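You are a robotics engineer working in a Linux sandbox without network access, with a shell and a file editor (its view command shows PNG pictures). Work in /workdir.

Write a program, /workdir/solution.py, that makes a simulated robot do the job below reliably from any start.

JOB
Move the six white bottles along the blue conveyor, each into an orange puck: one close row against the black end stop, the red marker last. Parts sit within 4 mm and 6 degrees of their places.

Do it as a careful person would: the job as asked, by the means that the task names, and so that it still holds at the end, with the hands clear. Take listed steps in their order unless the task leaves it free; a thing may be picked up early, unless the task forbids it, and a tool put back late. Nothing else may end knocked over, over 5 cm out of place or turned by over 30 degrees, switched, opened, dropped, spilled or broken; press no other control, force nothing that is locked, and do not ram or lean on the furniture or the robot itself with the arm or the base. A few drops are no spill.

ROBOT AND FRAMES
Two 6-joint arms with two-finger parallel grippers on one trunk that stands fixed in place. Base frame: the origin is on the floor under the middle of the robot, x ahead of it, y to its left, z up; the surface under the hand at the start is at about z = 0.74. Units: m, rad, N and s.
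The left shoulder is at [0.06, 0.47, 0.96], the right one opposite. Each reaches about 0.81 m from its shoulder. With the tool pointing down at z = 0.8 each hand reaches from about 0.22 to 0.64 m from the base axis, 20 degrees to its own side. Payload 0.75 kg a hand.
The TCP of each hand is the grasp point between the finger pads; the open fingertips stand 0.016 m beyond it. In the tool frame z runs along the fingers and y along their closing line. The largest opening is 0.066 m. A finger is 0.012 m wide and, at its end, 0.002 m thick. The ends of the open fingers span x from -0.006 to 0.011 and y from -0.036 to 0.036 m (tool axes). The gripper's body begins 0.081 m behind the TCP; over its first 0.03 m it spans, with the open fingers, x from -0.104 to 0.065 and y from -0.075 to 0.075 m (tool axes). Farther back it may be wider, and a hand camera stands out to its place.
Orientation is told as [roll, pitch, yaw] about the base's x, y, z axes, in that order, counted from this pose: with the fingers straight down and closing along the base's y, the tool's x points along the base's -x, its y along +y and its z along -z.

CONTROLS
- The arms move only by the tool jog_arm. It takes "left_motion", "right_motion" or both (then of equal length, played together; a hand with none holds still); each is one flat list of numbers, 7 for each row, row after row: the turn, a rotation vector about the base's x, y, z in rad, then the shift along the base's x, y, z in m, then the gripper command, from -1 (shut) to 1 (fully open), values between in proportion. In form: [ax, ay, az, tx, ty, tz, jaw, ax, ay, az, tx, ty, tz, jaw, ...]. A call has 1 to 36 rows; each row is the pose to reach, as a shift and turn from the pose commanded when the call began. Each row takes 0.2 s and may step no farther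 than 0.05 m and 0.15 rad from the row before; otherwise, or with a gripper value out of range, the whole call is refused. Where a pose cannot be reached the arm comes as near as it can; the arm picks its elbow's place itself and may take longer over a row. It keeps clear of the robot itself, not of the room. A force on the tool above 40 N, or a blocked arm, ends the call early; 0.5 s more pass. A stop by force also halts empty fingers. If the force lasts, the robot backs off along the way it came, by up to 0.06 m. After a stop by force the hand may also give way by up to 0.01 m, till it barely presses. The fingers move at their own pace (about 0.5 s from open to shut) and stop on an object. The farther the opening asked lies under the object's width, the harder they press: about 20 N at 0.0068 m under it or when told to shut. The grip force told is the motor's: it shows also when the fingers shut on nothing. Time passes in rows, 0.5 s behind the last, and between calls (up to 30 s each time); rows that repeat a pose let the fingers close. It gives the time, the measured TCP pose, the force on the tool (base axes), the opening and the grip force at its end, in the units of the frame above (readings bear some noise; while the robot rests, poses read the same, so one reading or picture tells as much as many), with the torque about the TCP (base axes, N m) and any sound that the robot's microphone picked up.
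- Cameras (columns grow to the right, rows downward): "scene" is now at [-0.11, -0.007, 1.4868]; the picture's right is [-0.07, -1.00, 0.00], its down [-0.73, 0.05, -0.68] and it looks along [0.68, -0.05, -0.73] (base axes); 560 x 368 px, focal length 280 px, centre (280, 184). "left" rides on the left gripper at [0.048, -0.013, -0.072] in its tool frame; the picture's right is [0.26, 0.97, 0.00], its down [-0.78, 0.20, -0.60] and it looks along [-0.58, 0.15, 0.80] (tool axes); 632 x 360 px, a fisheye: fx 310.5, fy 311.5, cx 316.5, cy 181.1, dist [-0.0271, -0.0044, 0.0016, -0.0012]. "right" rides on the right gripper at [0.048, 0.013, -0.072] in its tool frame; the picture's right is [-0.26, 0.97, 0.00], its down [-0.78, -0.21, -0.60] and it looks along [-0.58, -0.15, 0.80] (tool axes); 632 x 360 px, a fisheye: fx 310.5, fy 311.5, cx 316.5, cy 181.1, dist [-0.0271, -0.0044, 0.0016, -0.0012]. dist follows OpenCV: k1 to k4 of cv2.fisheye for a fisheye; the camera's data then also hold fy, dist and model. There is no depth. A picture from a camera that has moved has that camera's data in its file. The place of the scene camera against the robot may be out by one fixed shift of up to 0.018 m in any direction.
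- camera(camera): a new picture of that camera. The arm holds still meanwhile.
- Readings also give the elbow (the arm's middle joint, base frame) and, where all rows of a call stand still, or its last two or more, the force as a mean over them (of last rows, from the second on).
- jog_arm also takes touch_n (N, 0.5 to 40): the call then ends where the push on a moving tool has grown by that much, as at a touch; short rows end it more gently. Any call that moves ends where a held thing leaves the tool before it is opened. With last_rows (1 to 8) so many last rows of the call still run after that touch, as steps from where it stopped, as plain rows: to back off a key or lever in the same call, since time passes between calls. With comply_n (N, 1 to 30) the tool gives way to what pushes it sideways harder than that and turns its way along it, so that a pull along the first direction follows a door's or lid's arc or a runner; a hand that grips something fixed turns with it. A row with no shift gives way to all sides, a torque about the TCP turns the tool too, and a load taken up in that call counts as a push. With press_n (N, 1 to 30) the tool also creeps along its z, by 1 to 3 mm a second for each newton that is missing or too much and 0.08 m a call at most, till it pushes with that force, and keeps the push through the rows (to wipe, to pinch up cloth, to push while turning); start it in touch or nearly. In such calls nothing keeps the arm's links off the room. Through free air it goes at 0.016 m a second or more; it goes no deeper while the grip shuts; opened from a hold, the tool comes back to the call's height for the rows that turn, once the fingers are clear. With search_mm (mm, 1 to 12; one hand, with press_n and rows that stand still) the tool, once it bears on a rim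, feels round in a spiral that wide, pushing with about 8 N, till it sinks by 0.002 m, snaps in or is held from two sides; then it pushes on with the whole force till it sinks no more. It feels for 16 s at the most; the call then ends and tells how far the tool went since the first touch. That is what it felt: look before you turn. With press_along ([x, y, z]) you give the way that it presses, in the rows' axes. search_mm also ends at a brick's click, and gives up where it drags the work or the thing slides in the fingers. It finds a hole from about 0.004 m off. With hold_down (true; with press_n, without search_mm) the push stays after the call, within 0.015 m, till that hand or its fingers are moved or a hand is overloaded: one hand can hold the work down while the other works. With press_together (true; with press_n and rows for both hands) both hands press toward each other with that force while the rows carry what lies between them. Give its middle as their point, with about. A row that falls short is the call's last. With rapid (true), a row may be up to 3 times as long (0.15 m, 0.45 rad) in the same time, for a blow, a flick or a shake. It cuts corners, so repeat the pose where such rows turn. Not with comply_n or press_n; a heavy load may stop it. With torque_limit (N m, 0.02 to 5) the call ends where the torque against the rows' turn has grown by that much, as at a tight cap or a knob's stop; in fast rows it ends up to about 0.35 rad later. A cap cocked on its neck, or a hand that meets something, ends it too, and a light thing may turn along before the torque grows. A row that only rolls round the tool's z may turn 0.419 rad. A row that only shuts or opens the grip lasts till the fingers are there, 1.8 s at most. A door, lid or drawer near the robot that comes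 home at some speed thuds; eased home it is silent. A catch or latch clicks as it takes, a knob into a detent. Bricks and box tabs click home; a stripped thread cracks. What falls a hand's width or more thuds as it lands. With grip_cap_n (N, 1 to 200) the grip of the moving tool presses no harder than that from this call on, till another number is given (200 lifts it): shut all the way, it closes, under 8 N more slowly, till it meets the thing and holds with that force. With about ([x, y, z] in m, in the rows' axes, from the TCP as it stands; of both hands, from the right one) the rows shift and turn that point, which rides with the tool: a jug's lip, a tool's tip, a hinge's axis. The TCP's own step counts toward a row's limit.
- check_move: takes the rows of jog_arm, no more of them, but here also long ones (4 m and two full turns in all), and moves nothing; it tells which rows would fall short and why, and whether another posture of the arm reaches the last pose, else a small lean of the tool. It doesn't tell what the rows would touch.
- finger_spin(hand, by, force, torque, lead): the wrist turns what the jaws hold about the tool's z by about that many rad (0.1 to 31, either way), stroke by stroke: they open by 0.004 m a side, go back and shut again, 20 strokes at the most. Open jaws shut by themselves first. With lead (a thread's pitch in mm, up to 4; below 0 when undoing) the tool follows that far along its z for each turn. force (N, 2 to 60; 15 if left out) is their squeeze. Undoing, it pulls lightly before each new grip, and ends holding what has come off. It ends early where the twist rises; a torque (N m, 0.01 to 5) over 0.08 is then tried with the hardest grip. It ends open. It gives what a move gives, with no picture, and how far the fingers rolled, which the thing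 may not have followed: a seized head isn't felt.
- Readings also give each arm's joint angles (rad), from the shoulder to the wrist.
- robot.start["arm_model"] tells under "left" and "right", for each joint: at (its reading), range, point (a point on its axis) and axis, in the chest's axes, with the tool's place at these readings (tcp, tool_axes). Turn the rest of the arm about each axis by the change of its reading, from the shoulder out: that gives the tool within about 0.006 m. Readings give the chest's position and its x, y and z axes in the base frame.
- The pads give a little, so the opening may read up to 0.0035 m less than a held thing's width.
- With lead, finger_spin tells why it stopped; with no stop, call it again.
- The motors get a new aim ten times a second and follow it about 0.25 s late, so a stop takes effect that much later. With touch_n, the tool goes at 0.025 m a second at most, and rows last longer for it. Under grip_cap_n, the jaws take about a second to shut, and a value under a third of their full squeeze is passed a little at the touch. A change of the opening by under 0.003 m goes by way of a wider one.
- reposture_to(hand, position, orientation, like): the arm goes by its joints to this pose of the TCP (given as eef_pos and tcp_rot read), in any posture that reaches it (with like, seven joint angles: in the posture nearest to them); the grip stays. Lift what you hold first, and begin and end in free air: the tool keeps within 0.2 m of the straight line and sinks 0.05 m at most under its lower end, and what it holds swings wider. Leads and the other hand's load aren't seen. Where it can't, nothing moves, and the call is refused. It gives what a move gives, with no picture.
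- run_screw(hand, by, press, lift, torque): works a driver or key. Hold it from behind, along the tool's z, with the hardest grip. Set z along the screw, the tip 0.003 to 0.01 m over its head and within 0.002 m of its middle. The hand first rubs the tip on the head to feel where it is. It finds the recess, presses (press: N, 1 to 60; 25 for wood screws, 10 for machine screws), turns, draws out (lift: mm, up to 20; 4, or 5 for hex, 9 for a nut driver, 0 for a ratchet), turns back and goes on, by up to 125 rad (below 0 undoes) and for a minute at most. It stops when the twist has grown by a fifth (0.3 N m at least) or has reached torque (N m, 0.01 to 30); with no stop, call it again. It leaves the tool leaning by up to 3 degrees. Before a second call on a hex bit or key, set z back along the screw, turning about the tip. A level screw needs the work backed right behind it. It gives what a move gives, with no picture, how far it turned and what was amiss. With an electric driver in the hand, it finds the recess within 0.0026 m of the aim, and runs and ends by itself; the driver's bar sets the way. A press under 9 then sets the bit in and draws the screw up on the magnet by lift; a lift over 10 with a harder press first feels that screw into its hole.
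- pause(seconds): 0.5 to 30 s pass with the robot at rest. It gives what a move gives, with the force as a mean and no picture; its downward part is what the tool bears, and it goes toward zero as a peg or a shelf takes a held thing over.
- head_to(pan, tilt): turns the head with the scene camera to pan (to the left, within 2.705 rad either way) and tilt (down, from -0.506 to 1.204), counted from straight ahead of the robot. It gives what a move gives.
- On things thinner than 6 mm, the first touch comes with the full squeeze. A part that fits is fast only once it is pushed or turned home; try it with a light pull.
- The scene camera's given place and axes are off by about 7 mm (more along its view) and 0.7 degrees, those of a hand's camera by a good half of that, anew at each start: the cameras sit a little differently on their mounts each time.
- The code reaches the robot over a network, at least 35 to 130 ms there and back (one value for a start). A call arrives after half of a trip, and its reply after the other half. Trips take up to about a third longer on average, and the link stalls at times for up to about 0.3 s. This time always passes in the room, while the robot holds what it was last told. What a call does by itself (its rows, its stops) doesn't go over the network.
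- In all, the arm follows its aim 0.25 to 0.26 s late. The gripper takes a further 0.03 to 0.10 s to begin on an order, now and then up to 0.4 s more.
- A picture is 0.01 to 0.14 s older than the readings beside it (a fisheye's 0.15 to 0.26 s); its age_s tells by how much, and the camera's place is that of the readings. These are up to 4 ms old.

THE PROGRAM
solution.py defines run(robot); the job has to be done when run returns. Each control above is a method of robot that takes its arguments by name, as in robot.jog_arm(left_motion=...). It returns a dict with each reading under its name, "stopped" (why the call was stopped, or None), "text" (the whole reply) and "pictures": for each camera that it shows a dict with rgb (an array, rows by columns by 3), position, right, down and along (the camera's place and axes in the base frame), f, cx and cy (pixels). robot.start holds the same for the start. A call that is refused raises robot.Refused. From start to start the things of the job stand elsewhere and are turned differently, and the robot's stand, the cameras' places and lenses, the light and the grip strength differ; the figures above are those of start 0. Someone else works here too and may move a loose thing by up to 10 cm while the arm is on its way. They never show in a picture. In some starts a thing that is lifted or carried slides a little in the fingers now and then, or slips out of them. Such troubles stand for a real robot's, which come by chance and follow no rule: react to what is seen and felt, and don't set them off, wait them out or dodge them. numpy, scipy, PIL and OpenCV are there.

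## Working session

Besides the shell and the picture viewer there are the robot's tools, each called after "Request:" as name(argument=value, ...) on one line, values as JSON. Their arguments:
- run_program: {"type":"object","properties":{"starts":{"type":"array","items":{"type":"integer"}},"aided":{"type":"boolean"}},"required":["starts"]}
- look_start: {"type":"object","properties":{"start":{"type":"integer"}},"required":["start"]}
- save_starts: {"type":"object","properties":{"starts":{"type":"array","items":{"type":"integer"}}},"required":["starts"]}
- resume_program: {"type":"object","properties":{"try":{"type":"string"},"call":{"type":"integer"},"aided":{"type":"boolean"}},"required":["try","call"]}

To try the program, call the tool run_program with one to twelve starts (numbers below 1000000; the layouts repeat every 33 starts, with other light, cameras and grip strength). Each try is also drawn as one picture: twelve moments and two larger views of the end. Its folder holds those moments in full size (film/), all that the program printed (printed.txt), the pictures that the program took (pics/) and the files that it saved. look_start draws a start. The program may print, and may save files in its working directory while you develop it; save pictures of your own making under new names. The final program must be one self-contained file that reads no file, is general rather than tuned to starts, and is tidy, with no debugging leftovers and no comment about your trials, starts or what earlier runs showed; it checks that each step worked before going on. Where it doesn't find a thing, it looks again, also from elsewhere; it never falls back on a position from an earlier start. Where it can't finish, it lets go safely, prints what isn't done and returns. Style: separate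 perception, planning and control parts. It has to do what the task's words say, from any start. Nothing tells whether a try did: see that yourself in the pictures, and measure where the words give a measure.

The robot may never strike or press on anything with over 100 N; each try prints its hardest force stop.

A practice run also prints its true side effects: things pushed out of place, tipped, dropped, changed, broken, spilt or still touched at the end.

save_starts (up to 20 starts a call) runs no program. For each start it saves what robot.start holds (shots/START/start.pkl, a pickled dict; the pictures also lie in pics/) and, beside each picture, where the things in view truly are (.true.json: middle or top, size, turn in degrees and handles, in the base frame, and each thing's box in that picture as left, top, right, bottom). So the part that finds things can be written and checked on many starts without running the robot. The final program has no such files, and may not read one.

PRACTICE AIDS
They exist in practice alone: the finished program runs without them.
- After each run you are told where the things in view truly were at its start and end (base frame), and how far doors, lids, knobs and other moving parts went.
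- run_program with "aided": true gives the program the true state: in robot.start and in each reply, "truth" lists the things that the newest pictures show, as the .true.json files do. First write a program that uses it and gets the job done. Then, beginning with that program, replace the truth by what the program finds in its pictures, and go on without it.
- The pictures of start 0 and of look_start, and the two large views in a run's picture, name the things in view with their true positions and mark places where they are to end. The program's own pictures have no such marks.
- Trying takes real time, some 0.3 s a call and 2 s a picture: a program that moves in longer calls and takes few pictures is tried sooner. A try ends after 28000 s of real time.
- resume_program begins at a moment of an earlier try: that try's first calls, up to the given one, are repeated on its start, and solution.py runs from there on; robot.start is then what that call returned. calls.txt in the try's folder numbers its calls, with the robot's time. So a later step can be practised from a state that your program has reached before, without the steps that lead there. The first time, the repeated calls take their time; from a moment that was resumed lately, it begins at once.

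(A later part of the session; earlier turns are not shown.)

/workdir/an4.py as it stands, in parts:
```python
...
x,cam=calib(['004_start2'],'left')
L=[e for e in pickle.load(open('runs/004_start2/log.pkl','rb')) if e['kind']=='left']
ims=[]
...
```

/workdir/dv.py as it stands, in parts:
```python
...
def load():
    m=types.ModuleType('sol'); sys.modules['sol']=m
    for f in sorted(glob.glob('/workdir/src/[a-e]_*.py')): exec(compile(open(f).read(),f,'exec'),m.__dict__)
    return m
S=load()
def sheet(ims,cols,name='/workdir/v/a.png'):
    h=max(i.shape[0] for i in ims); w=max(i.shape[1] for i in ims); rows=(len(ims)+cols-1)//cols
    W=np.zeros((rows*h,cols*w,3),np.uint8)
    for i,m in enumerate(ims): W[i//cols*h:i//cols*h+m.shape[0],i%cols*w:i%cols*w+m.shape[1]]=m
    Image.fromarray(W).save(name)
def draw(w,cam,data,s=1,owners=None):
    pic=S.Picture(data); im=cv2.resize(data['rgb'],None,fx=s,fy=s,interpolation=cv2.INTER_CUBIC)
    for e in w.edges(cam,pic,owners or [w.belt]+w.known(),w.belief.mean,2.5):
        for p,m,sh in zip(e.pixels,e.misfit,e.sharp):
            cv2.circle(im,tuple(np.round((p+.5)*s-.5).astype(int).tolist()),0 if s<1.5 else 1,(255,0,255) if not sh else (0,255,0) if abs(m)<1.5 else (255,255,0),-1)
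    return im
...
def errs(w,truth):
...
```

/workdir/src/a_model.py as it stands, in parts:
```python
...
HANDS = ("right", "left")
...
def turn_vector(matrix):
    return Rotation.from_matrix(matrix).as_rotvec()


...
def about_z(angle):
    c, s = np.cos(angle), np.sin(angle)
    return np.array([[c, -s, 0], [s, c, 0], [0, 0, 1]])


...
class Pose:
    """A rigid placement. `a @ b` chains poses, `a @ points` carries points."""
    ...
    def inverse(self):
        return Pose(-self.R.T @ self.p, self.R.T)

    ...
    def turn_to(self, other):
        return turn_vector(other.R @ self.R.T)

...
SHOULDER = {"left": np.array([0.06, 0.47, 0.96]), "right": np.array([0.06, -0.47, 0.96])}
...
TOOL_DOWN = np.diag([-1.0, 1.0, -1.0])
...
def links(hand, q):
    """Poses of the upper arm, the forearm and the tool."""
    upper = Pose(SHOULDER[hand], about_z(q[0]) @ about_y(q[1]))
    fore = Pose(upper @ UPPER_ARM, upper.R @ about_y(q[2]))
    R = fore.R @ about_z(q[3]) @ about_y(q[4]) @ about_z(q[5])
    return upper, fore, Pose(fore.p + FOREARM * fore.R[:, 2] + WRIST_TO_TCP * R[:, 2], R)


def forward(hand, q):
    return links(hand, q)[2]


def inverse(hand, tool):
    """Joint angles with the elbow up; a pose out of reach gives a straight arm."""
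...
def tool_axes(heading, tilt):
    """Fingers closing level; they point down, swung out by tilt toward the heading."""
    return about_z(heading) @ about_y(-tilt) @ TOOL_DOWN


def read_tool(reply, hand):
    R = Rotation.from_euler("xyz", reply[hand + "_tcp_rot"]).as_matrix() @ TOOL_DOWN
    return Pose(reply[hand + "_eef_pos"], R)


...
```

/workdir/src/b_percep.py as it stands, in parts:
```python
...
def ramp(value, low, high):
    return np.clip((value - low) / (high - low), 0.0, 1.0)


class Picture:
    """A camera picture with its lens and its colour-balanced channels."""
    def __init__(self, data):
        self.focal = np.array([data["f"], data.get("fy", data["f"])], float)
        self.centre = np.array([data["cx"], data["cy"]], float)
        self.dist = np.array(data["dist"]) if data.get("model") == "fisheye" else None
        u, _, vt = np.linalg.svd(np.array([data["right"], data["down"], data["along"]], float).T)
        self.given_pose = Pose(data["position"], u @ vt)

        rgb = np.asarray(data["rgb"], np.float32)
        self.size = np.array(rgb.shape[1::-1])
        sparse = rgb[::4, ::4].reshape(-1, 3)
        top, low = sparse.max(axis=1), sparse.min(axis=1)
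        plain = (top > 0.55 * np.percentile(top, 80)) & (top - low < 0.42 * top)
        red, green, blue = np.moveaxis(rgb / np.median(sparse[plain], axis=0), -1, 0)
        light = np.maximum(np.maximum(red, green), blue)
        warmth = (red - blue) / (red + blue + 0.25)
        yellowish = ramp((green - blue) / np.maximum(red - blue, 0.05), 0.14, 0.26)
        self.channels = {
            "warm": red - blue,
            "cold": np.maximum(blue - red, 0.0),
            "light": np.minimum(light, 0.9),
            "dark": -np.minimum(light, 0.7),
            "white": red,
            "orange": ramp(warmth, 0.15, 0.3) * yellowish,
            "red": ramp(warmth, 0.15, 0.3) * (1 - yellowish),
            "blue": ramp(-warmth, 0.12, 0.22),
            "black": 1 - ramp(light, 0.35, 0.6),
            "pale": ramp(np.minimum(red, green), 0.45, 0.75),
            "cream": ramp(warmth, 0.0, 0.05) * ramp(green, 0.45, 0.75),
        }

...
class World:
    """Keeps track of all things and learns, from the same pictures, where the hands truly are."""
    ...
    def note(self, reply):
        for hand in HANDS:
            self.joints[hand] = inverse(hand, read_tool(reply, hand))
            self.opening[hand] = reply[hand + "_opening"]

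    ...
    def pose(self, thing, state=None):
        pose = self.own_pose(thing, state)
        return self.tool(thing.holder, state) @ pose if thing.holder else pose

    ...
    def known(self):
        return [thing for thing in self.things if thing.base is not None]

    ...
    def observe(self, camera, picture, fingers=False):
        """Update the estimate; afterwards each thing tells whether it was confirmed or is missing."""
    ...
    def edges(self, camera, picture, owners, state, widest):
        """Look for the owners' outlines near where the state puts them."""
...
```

View /workdir/v/a.png

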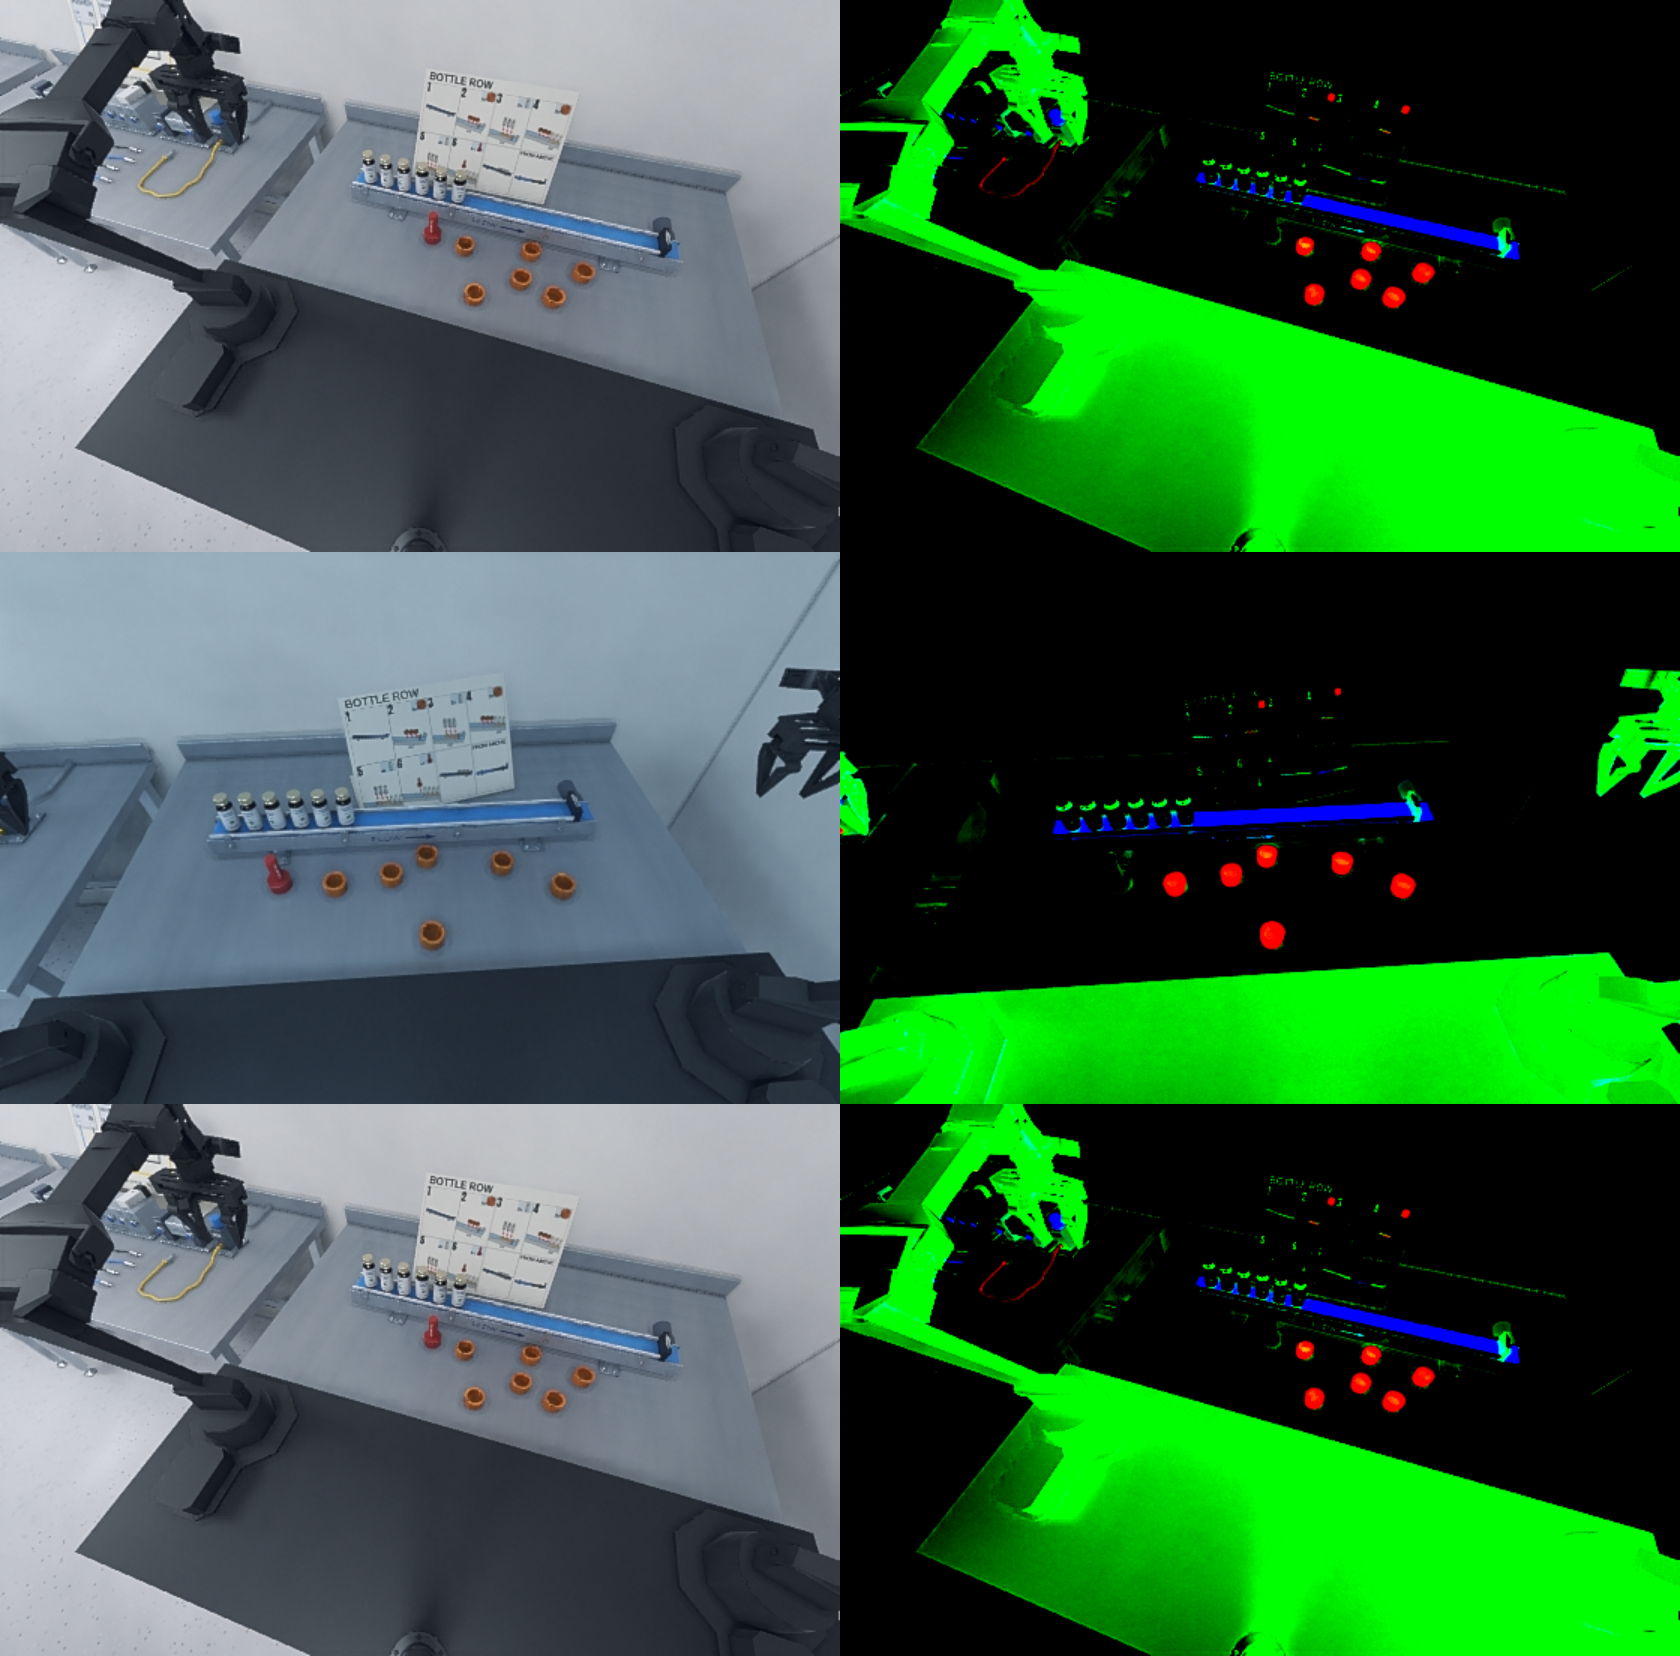

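```bash
cd /workdir; cat > t2.py <<'E'
from dv import *
L=pickle.load(open('runs/005_start2/log.pkl','rb'))
ims=[L[i]['p']['pictures']['right']['rgb'] for i in (7,9,10,11,12,14)]
sheet(ims,2)
E
python3 t2.py
```

```text
(no output)
```

View /workdir/v/a.png

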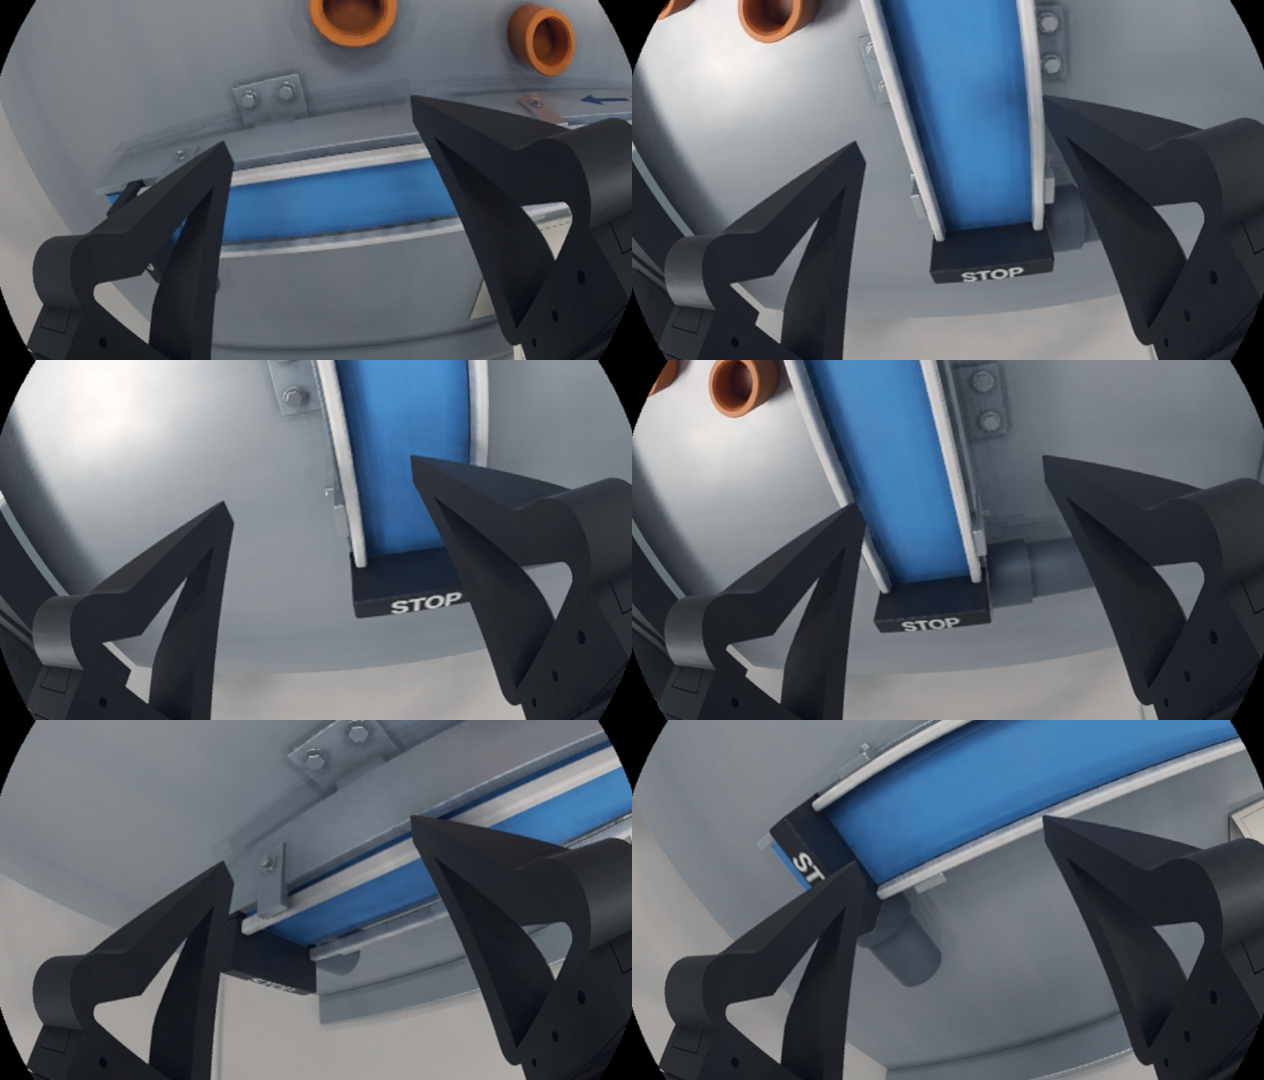

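```bash
cd /workdir; cat > t2.py <<'E'
from dv import *
for s in range(12):
    d=pickle.load(open(f'shots/{s}/start.pkl','rb'))
    pic=S.Picture(d['pictures']['scene']); c=pic.channels
    m=(c['blue']>0.9)&(c['light']>0.6)
    print(s,m.sum(),np.percentile(c['cold'][m],[10,50,90]).round(2).tolist(), d['head pan, tilt'])
E
python3 t2.py
```

```text
0 1505 [0.4, 0.63, 0.73] [-0.072, 0.824]
1 711 [0.37, 0.52, 0.68] [0.141, 0.845]
2 1027 [0.36, 0.51, 0.62] [0.309, 0.991]
3 1034 [0.37, 0.56, 0.7] [0.072, 0.892]
4 1628 [0.4, 0.61, 0.72] [0.054, 0.838]
5 944 [0.39, 0.57, 0.72] [0.216, 0.927]
6 737 [0.36, 0.58, 0.71] [0.302, 0.757]
7 1188 [0.39, 0.58, 0.7] [-0.059, 0.836]
8 1818 [0.28, 0.31, 0.6] [0.134, 0.724]
9 1276 [0.38, 0.59, 0.72] [-0.045, 0.873]
10 1187 [0.37, 0.58, 0.7] [-0.04, 0.951]
11 1415 [0.39, 0.61, 0.75] [-0.01, 0.969]
```

```bash
cd /workdir; python3 - <<'E'
s=open('src/b_percep.py').read()
s=s.replace('"blue": ramp(-warmth, 0.12, 0.22),','"blue": ramp(-warmth, 0.12, 0.22) * ramp(blue - red, 0.2, 0.36),')
open('src/b_percep.py','w').write(s)
E
cat > t3.py <<'E'
from dv import *
import collections
res=collections.defaultdict(list)
for f in ('runs/004_start2/log.pkl','runs/004_start7/log.pkl','runs/005_start2/log.pkl'):
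    L=pickle.load(open(f,'rb')); d=L[0]['r']; T=d['truth']; ims=[]
    w=S.World(d)
    for h in S.HANDS: w.observe(h,S.Picture(d['pictures'][h]),fingers=True)
    for i,e in enumerate(L[1:],1):
        c=e['kind']
        if c=='fingers': continue
        t0=time.time()
        w.note(e['r']); data=e['p']['pictures'][c]; pic=S.Picture(data); w.observe(c,pic)
        T=e['p']['truth']+T
        E=np.array([e for t,e in errs(w,T)])[:,:2]*1000
        if len(sys.argv)>1: print(i,c,''.join('-' if t.base is None else 'C' if t.confirmed else 'M' if t.missing else '.' for t in w.things),E.mean(0),abs(E-E.mean(0)).max(0),w.pose(w.belt).p*1000,np.degrees(S.turn_vector(w.pose(w.belt).R)[2]).round(2),'%.1fs'%(time.time()-t0))
        ims.append(draw(w,c,data,1))
        if c!='scene' and i>3:
          for ed in w.edges(c,pic,[w.belt]+[t for t in w.known() if t.confirmed],w.belief.mean,8):
            res[ed.name]+=list(zip(ed.misfit/ed.scale*1000,ed.sharp,ed.scale))
    sheet(ims[1:13],3,'v/'+f[5:15]+'a.png')
    if len(ims)>13: sheet(ims[13:],3,'v/'+f[5:15]+'b.png')
for k,v in res.items():
    v=np.array(v); g=v[:,1]>0
    print(k,len(v),'sharp %.2f'%g.mean(),np.percentile(v[g,0],[10,25,50,75,90]).round(2).tolist())
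E
python3 t3.py v
```

```text
1 scene CCCCCCCCCCCCC [1.6 2.9] [3.3 9.5] [ 573.1 -405.3  802. ] 0.66 0.5s
2 right .CCC.CC...... [-4.3  1. ] [2.  6.8] [ 564.1 -402.8  802. ] 0.43 0.5s
3 right .CCCC.C...... [-4.4  2.7] [3.4 6.5] [ 561.2 -401.4  802. ] 0.11 0.4s
4 right .CCC.CC...... [-1.4  2.7] [2.8 5.9] [ 565.2 -400.5  801.9] 0.2 0.5s
5 right C.CCCCCCCC... [-2.1  2.8] [3.  5.3] [ 563.7 -399.8  801.9] 0.08 0.7s
6 right C....CCCCCCCC [-2.8  1.7] [2.7 4.3] [ 562.9 -399.8  801.9] 0.12 0.7s
7 right CCCC.CC...... [-0.2  1.1] [3.1 3.9] [ 562.  -397.3  802. ] -0.26 0.4s
8 right .CCCCC....... [-0.2  1.4] [3.  3.9] [ 562. -397.  802.] -0.25 0.5s
9 right CCC...C...... [-0.6  1.5] [2.8 3.6] [ 561.9 -396.4  801.9] -0.21 0.5s
10 right C.C..CCCCCCCC [-0.2  1.1] [3.  3.5] [ 562.1 -396.8  801.8] -0.23 0.5s
11 right .CC.CCC...... [-0.   0.8] [3.3 3.4] [ 561.8 -397.   801.8] -0.29 0.6s
12 right CCCC.C....... [-0.1  0.9] [3.3 3.4] [ 561.8 -396.9  801.8] -0.28 0.3s
13 left C.C..CCCCCC.. [0.1 1.1] [3.5 3.3] [ 561.7 -396.7  801.9] -0.3 0.6s
14 left C...CC....... [-2.6  0.8] [2.4 3.5] [ 561.1 -396.7  801.9] -0.06 0.4s
15 left ..C..CCCCCC.. [-2.8  1.5] [2.2 3.4] [ 561.5 -395.8  801.8] -0.02 0.6s
16 left C...CCC.CCC.C [-3.3  1.9] [2.1 3.2] [ 561.2 -395.3  801.8] 0.01 0.6s
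17 left CCC..CCCCC... [-3.7  1.7] [2.  3.2] [ 560.9 -395.4  801.8] 0.04 0.4s
18 left CCCC.CCC..CCC [-4.3  0.5] [1.8 3.1] [ 561.1 -396.3  801.8] 0.12 0.7s
19 left CCCCC.CCCCC.. [-4.2  0.4] [1.8 3.1] [ 561.3 -396.4  801.8] 0.12 0.7s
20 left C.CCCC.CCC... [-4.4  0.1] [1.7 2.8] [ 560.9 -396.5  801.8] 0.1 0.6s
21 left .CCC.CC..C... [-4.3  0.1] [1.7 2.8] [ 560.8 -396.6  801.8] 0.09 0.5s
22 left CCC.CCC...CCC [-4.4  0. ] [1.7 2.8] [ 560.7 -396.6  801.8] 0.09 0.4s
23 left C.C..CCCCCC.C [-4.5  0.1] [1.6 2.8] [ 560.9 -396.5  801.8] 0.11 0.6s
1 scene CCCCCCCCCCCCC [-22.3  -8.4] [ 5.3 12.6] [ 552.6 -412.8  802. ] 1.17 0.5s
2 right ..CCCC....... [-15.2   5.8] [ 6.1 13.2] [ 560.2 -398.6  802. ] 1.22 0.4s
3 right .C...CC...... [-13.1   5.6] [ 5.3 12.8] [ 561.2 -398.6  802. ] 1.1 0.4s
4 right ..CCCC....... [-6.1  6.8] [ 5.6 11.1] [ 568.8 -395.9  801.9] 1.13 0.4s
5 right ...C.CCCCC... [-6.5  6. ] [5.  9.6] [ 567.4 -395.4  801.9] 1.04 0.7s
6 right ..CC.CCCCCCC. [-6.9  6. ] [4.4 8.6] [ 566.1 -394.6  801.9] 0.96 0.6s
7 right ..CC..CC..... [-6.9  5.5] [4.  8.1] [ 565.6 -394.6  802. ] 0.91 0.5s
8 right .C.C......... [-6.7  5.6] [4.1 8. ] [ 565.7 -394.5  802. ] 0.91 0.6s
9 right CCCCC.C...... [-7.1  5.3] [4.7 7.4] [ 565.5 -393.8  802.1] 0.96 0.4s
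10 right ...C..C.CC... [-6.4  2.7] [ 6.3 26.7] [ 565.8 -393.9  802. ] 0.99 0.7s
11 right ...C..C...... [-6.1  2.2] [ 6.5 26.8] [ 565.4 -393.9  802. ] 0.92 0.6s
12 right ..CCCCC...... [-6.1  2.7] [ 6.8 26.4] [ 565.2 -393.3  801.9] 0.88 0.5s
13 left C.CC.C.CCCMC. [-2.   2.6] [ 8.5 21.3] [ 567.2 -397.6  801.9] 0.67 0.6s
14 left .CC.......M.. [-2.2  2.9] [ 8.6 21.4] [ 567.  -397.4  801.9] 0.65 0.5s
15 left ...C..CCCCM.. [0.6 1.2] [ 9.  21.2] [ 568.7 -399.1  801.8] 0.51 0.5s
16 left .CCC..C.CCCC. [-0.1 -0.4] [1.6 5.8] [ 568.6 -399.   801.9] 0.5 0.7s
17 left ...C..CCCC... [-0.4 -0.5] [1.8 5.8] [ 568.6 -399.   801.9] 0.54 0.4s
18 left ..CCCCC...CCC [-0.2  0.5] [1.4 5.7] [ 568.3 -398.   801.9] 0.48 0.9s
19 left CCC.CCC.C.CC. [-0.2  0.4] [1.5 5.7] [ 568.5 -398.1  801.9] 0.49 0.8s
20 left ..CC.CCCCC... [-0.6  1. ] [1.8 5.5] [ 568.4 -397.2  801.8] 0.52 0.4s
21 left ...CCCC...... [-0.6  1. ] [1.8 5.5] [ 568.3 -397.2  801.8] 0.52 0.5s
22 left .CCCCCC...C.C [-0.9  1.1] [1.9 5.5] [ 568.1 -397.   801.8] 0.53 0.6s
23 left ..CC..CCCCCC. [-0.8  1.2] [2.1 5.5] [ 568.4 -397.   801.8] 0.54 0.6s
1 scene CCCCCCCCCCCCC [1.6 2.9] [3.3 9.5] [ 573.1 -405.3  802. ] 0.66 0.5s
2 right .CCC.CC...... [-4.3  1. ] [2.  6.8] [ 564.1 -402.8  802. ] 0.43 0.5s
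3 right .CCCCC....... [4.1 4.2] [3.9 5.5] [ 567.6 -398.6  801.9] -0.17 0.5s
4 right C.C..CCCCCCCC [2.9 2.7] [2.6 3.4] [ 567.2 -397.2  801.9] 0.02 0.5s
5 right .CC.CCC...... [0.1 1.6] [2.4 2.8] [ 563.5 -397.8  801.9] -0.05 0.5s
6 right ..CC......... [-1.3  0.6] [15.7 12.3] [ 563.3 -398.2  801.9] -0.06 0.4s
7 right ......C...... [-0.5  1.2] [2.5 2.8] [ 562.3 -398.1  801.9] -0.13 0.3s
8 right ...C..C...... [-0.4  1.4] [2.7 2.9] [ 562.6 -398.4  801.8] -0.14 0.2s
9 right ...C......... [-0.4  1.5] [2.6 2.9] [ 562.6 -398.2  801.8] -0.13 0.3s
10 right ............. [-0.3  1.4] [2.8 2.9] [ 562.4 -398.   801.8] -0.16 0.3s
11 right ...C......... [-0.3  1.3] [2.9 2.9] [ 562.3 -398.1  801.8] -0.17 0.3s
12 right ............. [-0.3  1.2] [3.  2.9] [ 562.1 -397.8  801.8] -0.19 0.2s
13 right ..C.......... [-0.3  1.3] [2.9 2.9] [ 562.2 -397.8  801.8] -0.2 0.4s
14 right ............. [-0.1  1.4] [2.9 2.9] [ 562.3 -397.4  801.8] -0.21 0.2s
rail top 1055 sharp 0.76 [-0.15, -0.01, 0.18, 0.41, 0.59]
belt edge 837 sharp 0.72 [-0.07, 0.07, 0.27, 0.53, 0.67]
puck top 2538 sharp 0.83 [-0.62, -0.37, -0.11, 0.08, 0.26]
puck foot 1817 sharp 0.56 [-1.12, -0.82, -0.6, -0.36, -0.09]
puck side 1167 sharp 0.68 [-0.74, -0.5, -0.15, 0.04, 0.22]
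hole 2956 sharp 0.65 [-0.7, -0.44, -0.02, 0.57, 1.23]
base top 166 sharp 0.72 [-0.76, -0.55, -0.24, 0.04, 0.24]
base foot 185 sharp 0.66 [-0.81, -0.63, -0.46, -0.17, 0.05]
base side 118 sharp 0.71 [-0.66, -0.47, -0.05, 0.19, 0.5]
label top 966 sharp 0.88 [-0.25, -0.04, 0.15, 0.42, 0.73]
label foot 1082 sharp 0.76 [-0.22, 0.02, 0.23, 0.46, 0.64]
label side 1608 sharp 0.54 [-0.06, 0.18, 0.44, 0.59, 0.84]
stem top 81 sharp 0.79 [-0.08, 0.06, 0.39, 0.57, 0.79]
stem side 190 sharp 0.25 [-0.51, 0.06, 0.42, 0.71, 1.06]
cap foot 887 sharp 0.61 [-1.42, -1.11, -0.71, -0.41, -0.18]
cap side 385 sharp 0.58 [-0.68, -0.25, 0.04, 0.18, 0.48]
cap top 552 sharp 0.55 [-0.8, -0.57, -0.38, -0.14, 0.04]
stop 83 sharp 0.43 [-0.27, -0.14, -0.05, 0.03, 0.85]
rail foot 16 sharp 0.94 [-0.08, -0.07, -0.0, 0.05, 0.13]
```

```bash
cd /workdir; python3 - <<'E'
import pickle,numpy as np
d=pickle.load(open('shots/2/start.pkl','rb'))
for j in d['arm_model']['right']['joints'] if 'joints' in d['arm_model']['right'] else [d['arm_model']['right']]: print(j)
E
cat > exp1.py <<'E'

import pickle
def run(robot):
    log=[]; rng=np.random.default_rng(int(abs(robot.start['left_eef_pos'][0])*1e4))
    def rep(hand,pose,like=None):
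        kw=dict(like=[float(x) for x in like]) if like is not None else {}
        return robot.reposture_to(hand=hand,position=pose.p.tolist(),orientation=Rotation.from_matrix(pose.R@TOOL_DOWN).as_euler('xyz').tolist(),**kw)
    park={h:Pose((0.3,0.55*s,1.1),TOOL_DOWN) for h,s in (('left',1),('right',-1))}
    for h in HANDS: rep(h,park[h])
    for h,s in (('right',1),('left',-1)):
        aim=park[h]; q=inverse(h,aim); n=0
        while n<36:
            tilt=rng.choice([0,0,rng.uniform(0,0.9)]); p=np.array([rng.uniform(0.28,0.6),s*rng.uniform(-0.45,0.1),rng.uniform(0.97,1.03)])
            if rng.random()<0.3: p=np.array([rng.uniform(0.25,0.45),-s*rng.uniform(0.5,0.56),rng.uniform(0.97,1.0)])
            d=p-SHOULDER[h]; q1=inverse(h,Pose(p,tool_axes(np.arctan2(d[1],d[0])+rng.uniform(-.6,.6),tilt)))
            if q1[2]<0.55 or q1[4]<0.3: continue
            n+=1
            for goal in (q1,q1+rng.choice([-1,1],6)*np.array([0.03,0.045,0.04,0.03,0.03,0.03])):
                m=int(max(abs(goal-q).sum()/0.09,3))+1
                path=[forward(h,q+(goal-q)*(i+1)/m) for i in range(m)]+[forward(h,goal)]*2
                for i in range(0,len(path),36):
                    rows=np.concatenate([np.r_[aim.turn_to(x),x.p-aim.p,1] for x in path[i:i+36]])
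                    r=robot.jog_arm(**{h+'_motion':rows.tolist()}); aim=path[i:i+36][-1]
                    if r['stopped']: print(r['stopped'])
                log.append((h,q,goal,inverse(h,read_tool(r,h)),r[h+'_wrist_force'])); q=goal
        rep(h,park[h])
    pickle.dump(log,open('sag.pkl','wb'))
    pics=[]
    rep('right',Pose((0.35,-0.1,1.05),tool_axes(1.45,0.75)))
    for hd,tl,p in ((0,0,(0.33,0.1,1.0)),(-1.57,0,(0.33,0.12,1.0)),(-0.8,0,(0.33,0.12,1.0)),(0,0,(0.4,0.1,0.93))):
        rep('left',Pose(p,tool_axes(hd,tl))); r=robot.pause(seconds=0.6)
        pics.append((r,robot.camera(camera='right')))
    pickle.dump((robot.start,pics),open('hand.pkl','wb'))
E
cat src/a_model.py exp1.py > solution.py
```

```text
{'at': [0.95888, 0.53669, 0.0, 0.93846, 0.0007, 1.68878, 0.95173], 'range': [[-3.05433, 3.05433], [-1.81514, 1.22173], [0.0, 0.0], [0.03491, 3.10669], [-3.05433, 3.05433], [-1.8326, 2.19911], [-3.05433, 3.05433]], 'point': [[0.06, -0.47, -0.0481], [0.06, -0.47, 0.0], [0.06, -0.47, 0.0], [0.1775, -0.3026, 0.2274], [0.2919, -0.1396, 0.2465], [0.3491, -0.0581, 0.256], [0.3477, -0.06, 0.1513]], 'axis': [[0.0, 0.0, 1.0], [-0.8185, 0.5745, 0.0], [0.0, 0.0, 0.0], [-0.8185, 0.5745, 0.0], [0.5719, 0.8148, 0.0955], [-0.8185, 0.5744, 0.0007], [-0.0135, -0.018, -0.9997]], 'slides': [False, False, False, False, False, False, False], 'tcp': [0.3465, -0.0617, 0.0563], 'tool_axes': [[-0.9999, -0.0063, 0.0128], [-0.0065, 0.9998, -0.0179], [-0.0127, -0.0179, -0.9998]]}
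```

Request:
run_program(starts=[1,2,5], aided=true)

```text
start 1: the program ran to its end; ended at 640 s after 184 calls; force stops 0; side effects: none; picture: runs/006_start1/film.png
truly, at the start (base frame, m): orange puck middle [0.406, -0.251, 0.754], turned -39.0 degrees; white bottle middle [0.617, 0.185, 0.85], turned -62.0 degrees; orange puck middle [0.426, -0.167, 0.754], turned -19.0 degrees; white bottle middle [0.614, 0.237, 0.85], turned -53.0 degrees; orange puck middle [0.445, -0.036, 0.754], turned -7.0 degrees; white bottle middle [0.616, 0.289, 0.85], turned -60.0 degrees; orange puck middle [0.534, 0.03, 0.754], turned 135.0 degrees; white bottle middle [0.614, 0.341, 0.85], turned -112.0 degrees; orange puck middle [0.486, 0.13, 0.754], turned 41.0 degrees; white bottle middle [0.615, 0.393, 0.85], turned -90.0 degrees; orange puck middle [0.386, 0.091, 0.754], turned -94.0 degrees; white bottle middle [0.617, 0.445, 0.85], turned -61.0 degrees; red lot marker middle [0.409, 0.254, 0.788], turned 175.0 degrees
truly, at the end (base frame, m): orange puck middle [0.406, -0.251, 0.754], turned -39.0 degrees; white bottle middle [0.617, 0.185, 0.85], turned -62.0 degrees; orange puck middle [0.426, -0.167, 0.754], turned -19.0 degrees; white bottle middle [0.614, 0.237, 0.85], turned -53.0 degrees; orange puck middle [0.445, -0.036, 0.754], turned -7.0 degrees; white bottle middle [0.616, 0.289, 0.85], turned -60.0 degrees; orange puck middle [0.534, 0.03, 0.754], turned 135.0 degrees; white bottle middle [0.614, 0.341, 0.85], turned -112.0 degrees; orange puck middle [0.486, 0.13, 0.754], turned 41.0 degrees; white bottle middle [0.615, 0.393, 0.85], turned -90.0 degrees; orange puck middle [0.386, 0.091, 0.754], turned -94.0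 degrees; white bottle middle [0.617, 0.445, 0.85], turned -61.0 degrees; red lot marker middle [0.409, 0.254, 0.788], turned 175.0 degrees; leaflet middle [0.788, -0.021, 0.873], turned -80.0 degrees

start 2: the program ran to its end; ended at 631 s after 183 calls; force stops 0; side effects: none; picture: runs/006_start2/film.png
truly, at the start (base frame, m): orange puck middle [0.362, -0.166, 0.754], turned 90.0 degrees; white bottle middle [0.567, 0.135, 0.85], turned -62.0 degrees; orange puck middle [0.46, -0.232, 0.754], turned -97.0 degrees; white bottle middle [0.564, 0.187, 0.85], turned -53.0 degrees; orange puck middle [0.488, -0.094, 0.754], turned -100.0 degrees; white bottle middle [0.566, 0.239, 0.85], turned -60.0 degrees; orange puck middle [0.39, -0.081, 0.754], turned -156.0 degrees; white bottle middle [0.564, 0.291, 0.85], turned -112.0 degrees; orange puck middle [0.31, 0.022, 0.754], turned 9.0 degrees; white bottle middle [0.565, 0.343, 0.85], turned -90.0 degrees; orange puck middle [0.451, 0.08, 0.754], turned -60.0 degrees; white bottle middle [0.567, 0.395, 0.85], turned -61.0 degrees; red lot marker middle [0.463, 0.175, 0.788], turned -6.0 degrees
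truly, at the end (base frame, m): orange puck middle [0.362, -0.166, 0.754], turned 90.0 degrees; white bottle middle [0.567, 0.135, 0.85], turned -62.0 degrees; orange puck middle [0.46, -0.232, 0.754], turned -97.0 degrees; white bottle middle [0.564, 0.187, 0.85], turned -53.0 degrees; orange puck middle [0.488, -0.094, 0.754], turned -100.0 degrees; white bottle middle [0.566, 0.239, 0.85], turned -60.0 degrees; orange puck middle [0.39, -0.081, 0.754], turned -156.0 degrees; white bottle middle [0.564, 0.291, 0.85], turned -112.0 degrees; orange puck middle [0.31, 0.022, 0.754], turned 9.0 degrees; white bottle middle [0.565, 0.343, 0.85], turned -90.0 degrees; orange puck middle [0.451, 0.08, 0.754], turned -60.0 degrees; white bottle middle [0.567, 0.395, 0.85], turned -61.0 degrees; red lot marker middle [0.463, 0.175, 0.788], turned -6.0 degrees; leaflet middle [0.782, 0.102, 0.873], turned -90.0 degrees

start 5: the program ran to its end; ended at 633 s after 184 calls; force stops 0; side effects: none; picture: runs/006_start5/film.png
truly, at the start (base frame, m): orange puck middle [0.328, -0.246, 0.754], turned 24.0 degrees; white bottle middle [0.567, 0.135, 0.85], turned -62.0 degrees; orange puck middle [0.493, -0.184, 0.754], turned -81.0 degrees; white bottle middle [0.564, 0.187, 0.85], turned -53.0 degrees; orange puck middle [0.341, 0.046, 0.754], turned -147.0 degrees; white bottle middle [0.566, 0.239, 0.85], turned -60.0 degrees; orange puck middle [0.415, -0.079, 0.754], turned -114.0 degrees; white bottle middle [0.564, 0.291, 0.85], turned -112.0 degrees; orange puck middle [0.497, 0.041, 0.754], turned -73.0 degrees; white bottle middle [0.565, 0.343, 0.85], turned -90.0 degrees; orange puck middle [0.419, 0.178, 0.754], turned 20.0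 degrees; white bottle middle [0.567, 0.395, 0.85], turned -61.0 degrees; red lot marker middle [0.451, 0.257, 0.788], turned -172.0 degrees; leaflet middle [0.744, -0.065, 0.873], turned -94.0 degrees
truly, at the end (base frame, m): orange puck middle [0.328, -0.246, 0.754], turned 24.0 degrees; white bottle middle [0.567, 0.135, 0.85], turned -62.0 degrees; orange puck middle [0.493, -0.184, 0.754], turned -81.0 degrees; white bottle middle [0.564, 0.187, 0.85], turned -53.0 degrees; orange puck middle [0.341, 0.046, 0.754], turned -147.0 degrees; white bottle middle [0.566, 0.239, 0.85], turned -60.0 degrees; orange puck middle [0.415, -0.079, 0.754], turned -114.0 degrees; white bottle middle [0.564, 0.291, 0.85], turned -112.0 degrees; orange puck middle [0.497, 0.041, 0.754], turned -73.0 degrees; white bottle middle [0.565, 0.343, 0.85], turned -90.0 degrees; orange puck middle [0.419, 0.178, 0.754], turned 20.0 degrees; white bottle middle [0.567, 0.395, 0.85], turned -61.0 degrees; red lot marker middle [0.451, 0.257, 0.788], turned -172.0 degrees; leaflet middle [0.744, -0.065, 0.873], turned -94.0 degrees
```

```bash
cd /workdir; cat > an7.py <<'E'
from dv import *
np.set_printoptions(precision=2)
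def feats(h,q):
    u,f,t=S.links(h,q); wr=t.p-S.WRIST_TO_TCP*t.R[:,2]; sh=S.SHOULDER[h]
    axes=[S.UP,u.R[:,1],u.R[:,1],f.R[:,2],(f.R@S.about_z(q[3]))[:,1],t.R[:,2]]
    piv=[sh,sh,f.p,wr,wr,wr]
    pts=[(f.p,1),(wr,2),(t.p,5)]
    return np.array([[np.cross(p-piv[j],[0,0,-1])@axes[j]*(j<=last) for p,last in pts] for j in range(6)])
allF={}
for s in (1,2,5):
  L=pickle.load(open(f'runs/006_start{s}/sag.pkl','rb'))
  for h in S.HANDS:
    D=[l for l in L if l[0]==h]
    F=np.array([feats(h,l[3]) for l in D]); e=np.array([l[3]-l[2] for l in D])*1000; dq=np.array([l[2]-l[1] for l in D]); w=np.sign(dq)
    print(s,h)
    for j in range(6):
        ok=abs(dq[:,j])>0.025*(1.7 if j==1 else 1)
        f=F[:,j][:,np.abs(F[:,j]).max(0)>1e-6]
        for load in (0,1):
            if load and f.shape[1]==0: continue
            A=np.c_[w[:,j],np.ones(len(D)),f]
            if load: A=np.c_[A,w[:,j]*abs(f@c[2:2+f.shape[1]])/10]
            c=np.linalg.lstsq(A[ok],e[ok,j],rcond=None)[0]; r=(e[:,j]-A@c)[ok]
            if load or f.shape[1]==0: print('  ',j,c,'rms %.2f (was %.2f)'%(r.std(),r0 if load else 0),'short %.2f'%r[(np.arange(len(D))%2==1)[ok]].std())
            r0=r.std()
E
python3 an7.py; cat > t2.py <<'E'
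from dv import *
st,P=pickle.load(open('runs/006_start2/hand.pkl','rb'))
sheet([p['pictures']['right']['rgb'] for r,p in P],2)
E
python3 t2.py
```

```text
1 right
   0 [-4.15 -0.2 ] rms 2.16 (was 0.00) short 1.30
   1 [-32.31   8.15  37.57   1.7    7.47   6.72] rms 2.10 (was 3.74) short 2.01
   2 [-23.73 -11.44  58.23  15.24   5.75] rms 3.65 (was 3.68) short 3.38
   3 [-0.82 -0.91 59.7   1.38] rms 3.97 (was 3.97) short 3.04
   4 [-1.55  0.56 34.89  4.36] rms 3.51 (was 3.56) short 3.65
   5 [-4.25 -0.13] rms 5.14 (was 0.00) short 4.12
1 left
   0 [-4.21  0.39] rms 1.87 (was 0.00) short 2.03
   1 [-11.19  -8.62 -26.78  48.1   20.66   5.71] rms 2.21 (was 2.84) short 2.16
   2 [ -9.63  11.64 -12.78   4.02  29.1 ] rms 2.65 (was 2.67) short 2.66
   3 [  -1.54   -0.23 -478.77  -99.05] rms 2.55 (was 2.67) short 2.83
   4 [-1.85  0.25 27.3  -1.34] rms 3.04 (was 3.04) short 3.01
   5 [-3.56  0.75] rms 3.58 (was 0.00) short 4.05
2 right
   0 [-4.42 -0.05] rms 2.23 (was 0.00) short 2.30
   1 [-14.47 -12.13 -34.78  57.12  22.53   6.55] rms 1.96 (was 2.71) short 2.02
   2 [-11.54  10.76  -0.5   -5.19  27.65] rms 2.73 (was 2.74) short 2.46
   3 [-1.86 -1.36 26.07 -1.45] rms 3.05 (was 3.06) short 3.05
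   4 [-1.92  1.17 35.6   2.98] rms 2.84 (was 2.86) short 2.86
   5 [-5.56 -0.39] rms 3.86 (was 0.00) short 3.81
2 left
   0 [-5.42 -0.73] rms 2.07 (was 0.00) short 1.60
   1 [-15.25   2.5   26.69   9.39  17.77   4.81] rms 2.15 (was 3.40) short 2.27
   2 [-26.37  23.51 -44.95  -2.2   12.36] rms 3.32 (was 3.35) short 3.49
   3 [-1.34  0.22 80.15  0.01] rms 2.46 (was 2.46) short 2.17
   4 [-0.48  0.24 24.56 -6.34] rms 3.31 (was 3.37) short 3.34
   5 [-4.09 -1.06] rms 4.18 (was 0.00) short 3.67
5 right
   0 [-5.6  -0.34] rms 2.11 (was 0.00) short 1.95
   1 [-23.39  13.    59.54 -22.87  11.96   5.73] rms 1.90 (was 3.22) short 1.92
   2 [ 25.21 -19.06  87.04  16.99 -19.83] rms 2.75 (was 2.87) short 2.68
   3 [ -1.89   0.79 -31.43  -6.68] rms 3.36 (was 3.38) short 3.50
   4 [-1.29 -0.52 32.29 -4.23] rms 2.78 (was 2.82) short 3.02
   5 [-4.14 -0.44] rms 4.71 (was 0.00) short 5.09
5 left
   0 [-4.07  0.2 ] rms 2.13 (was 0.00) short 2.17
   1 [-26.31 -11.33 -20.39  51.77  21.42   5.26] rms 2.16 (was 3.51) short 2.00
   2 [-25.99  32.09 -67.53  -8.13  10.34] rms 2.98 (was 3.01) short 2.47
   3 [ -0.62   0.5  123.91  -2.47] rms 2.97 (was 2.99) short 2.54
   4 [-1.92  0.32 35.74 -0.71] rms 3.04 (was 3.04) short 3.08
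   5 [-4.97  0.47] rms 3.41 (was 0.00) short 3.76
```

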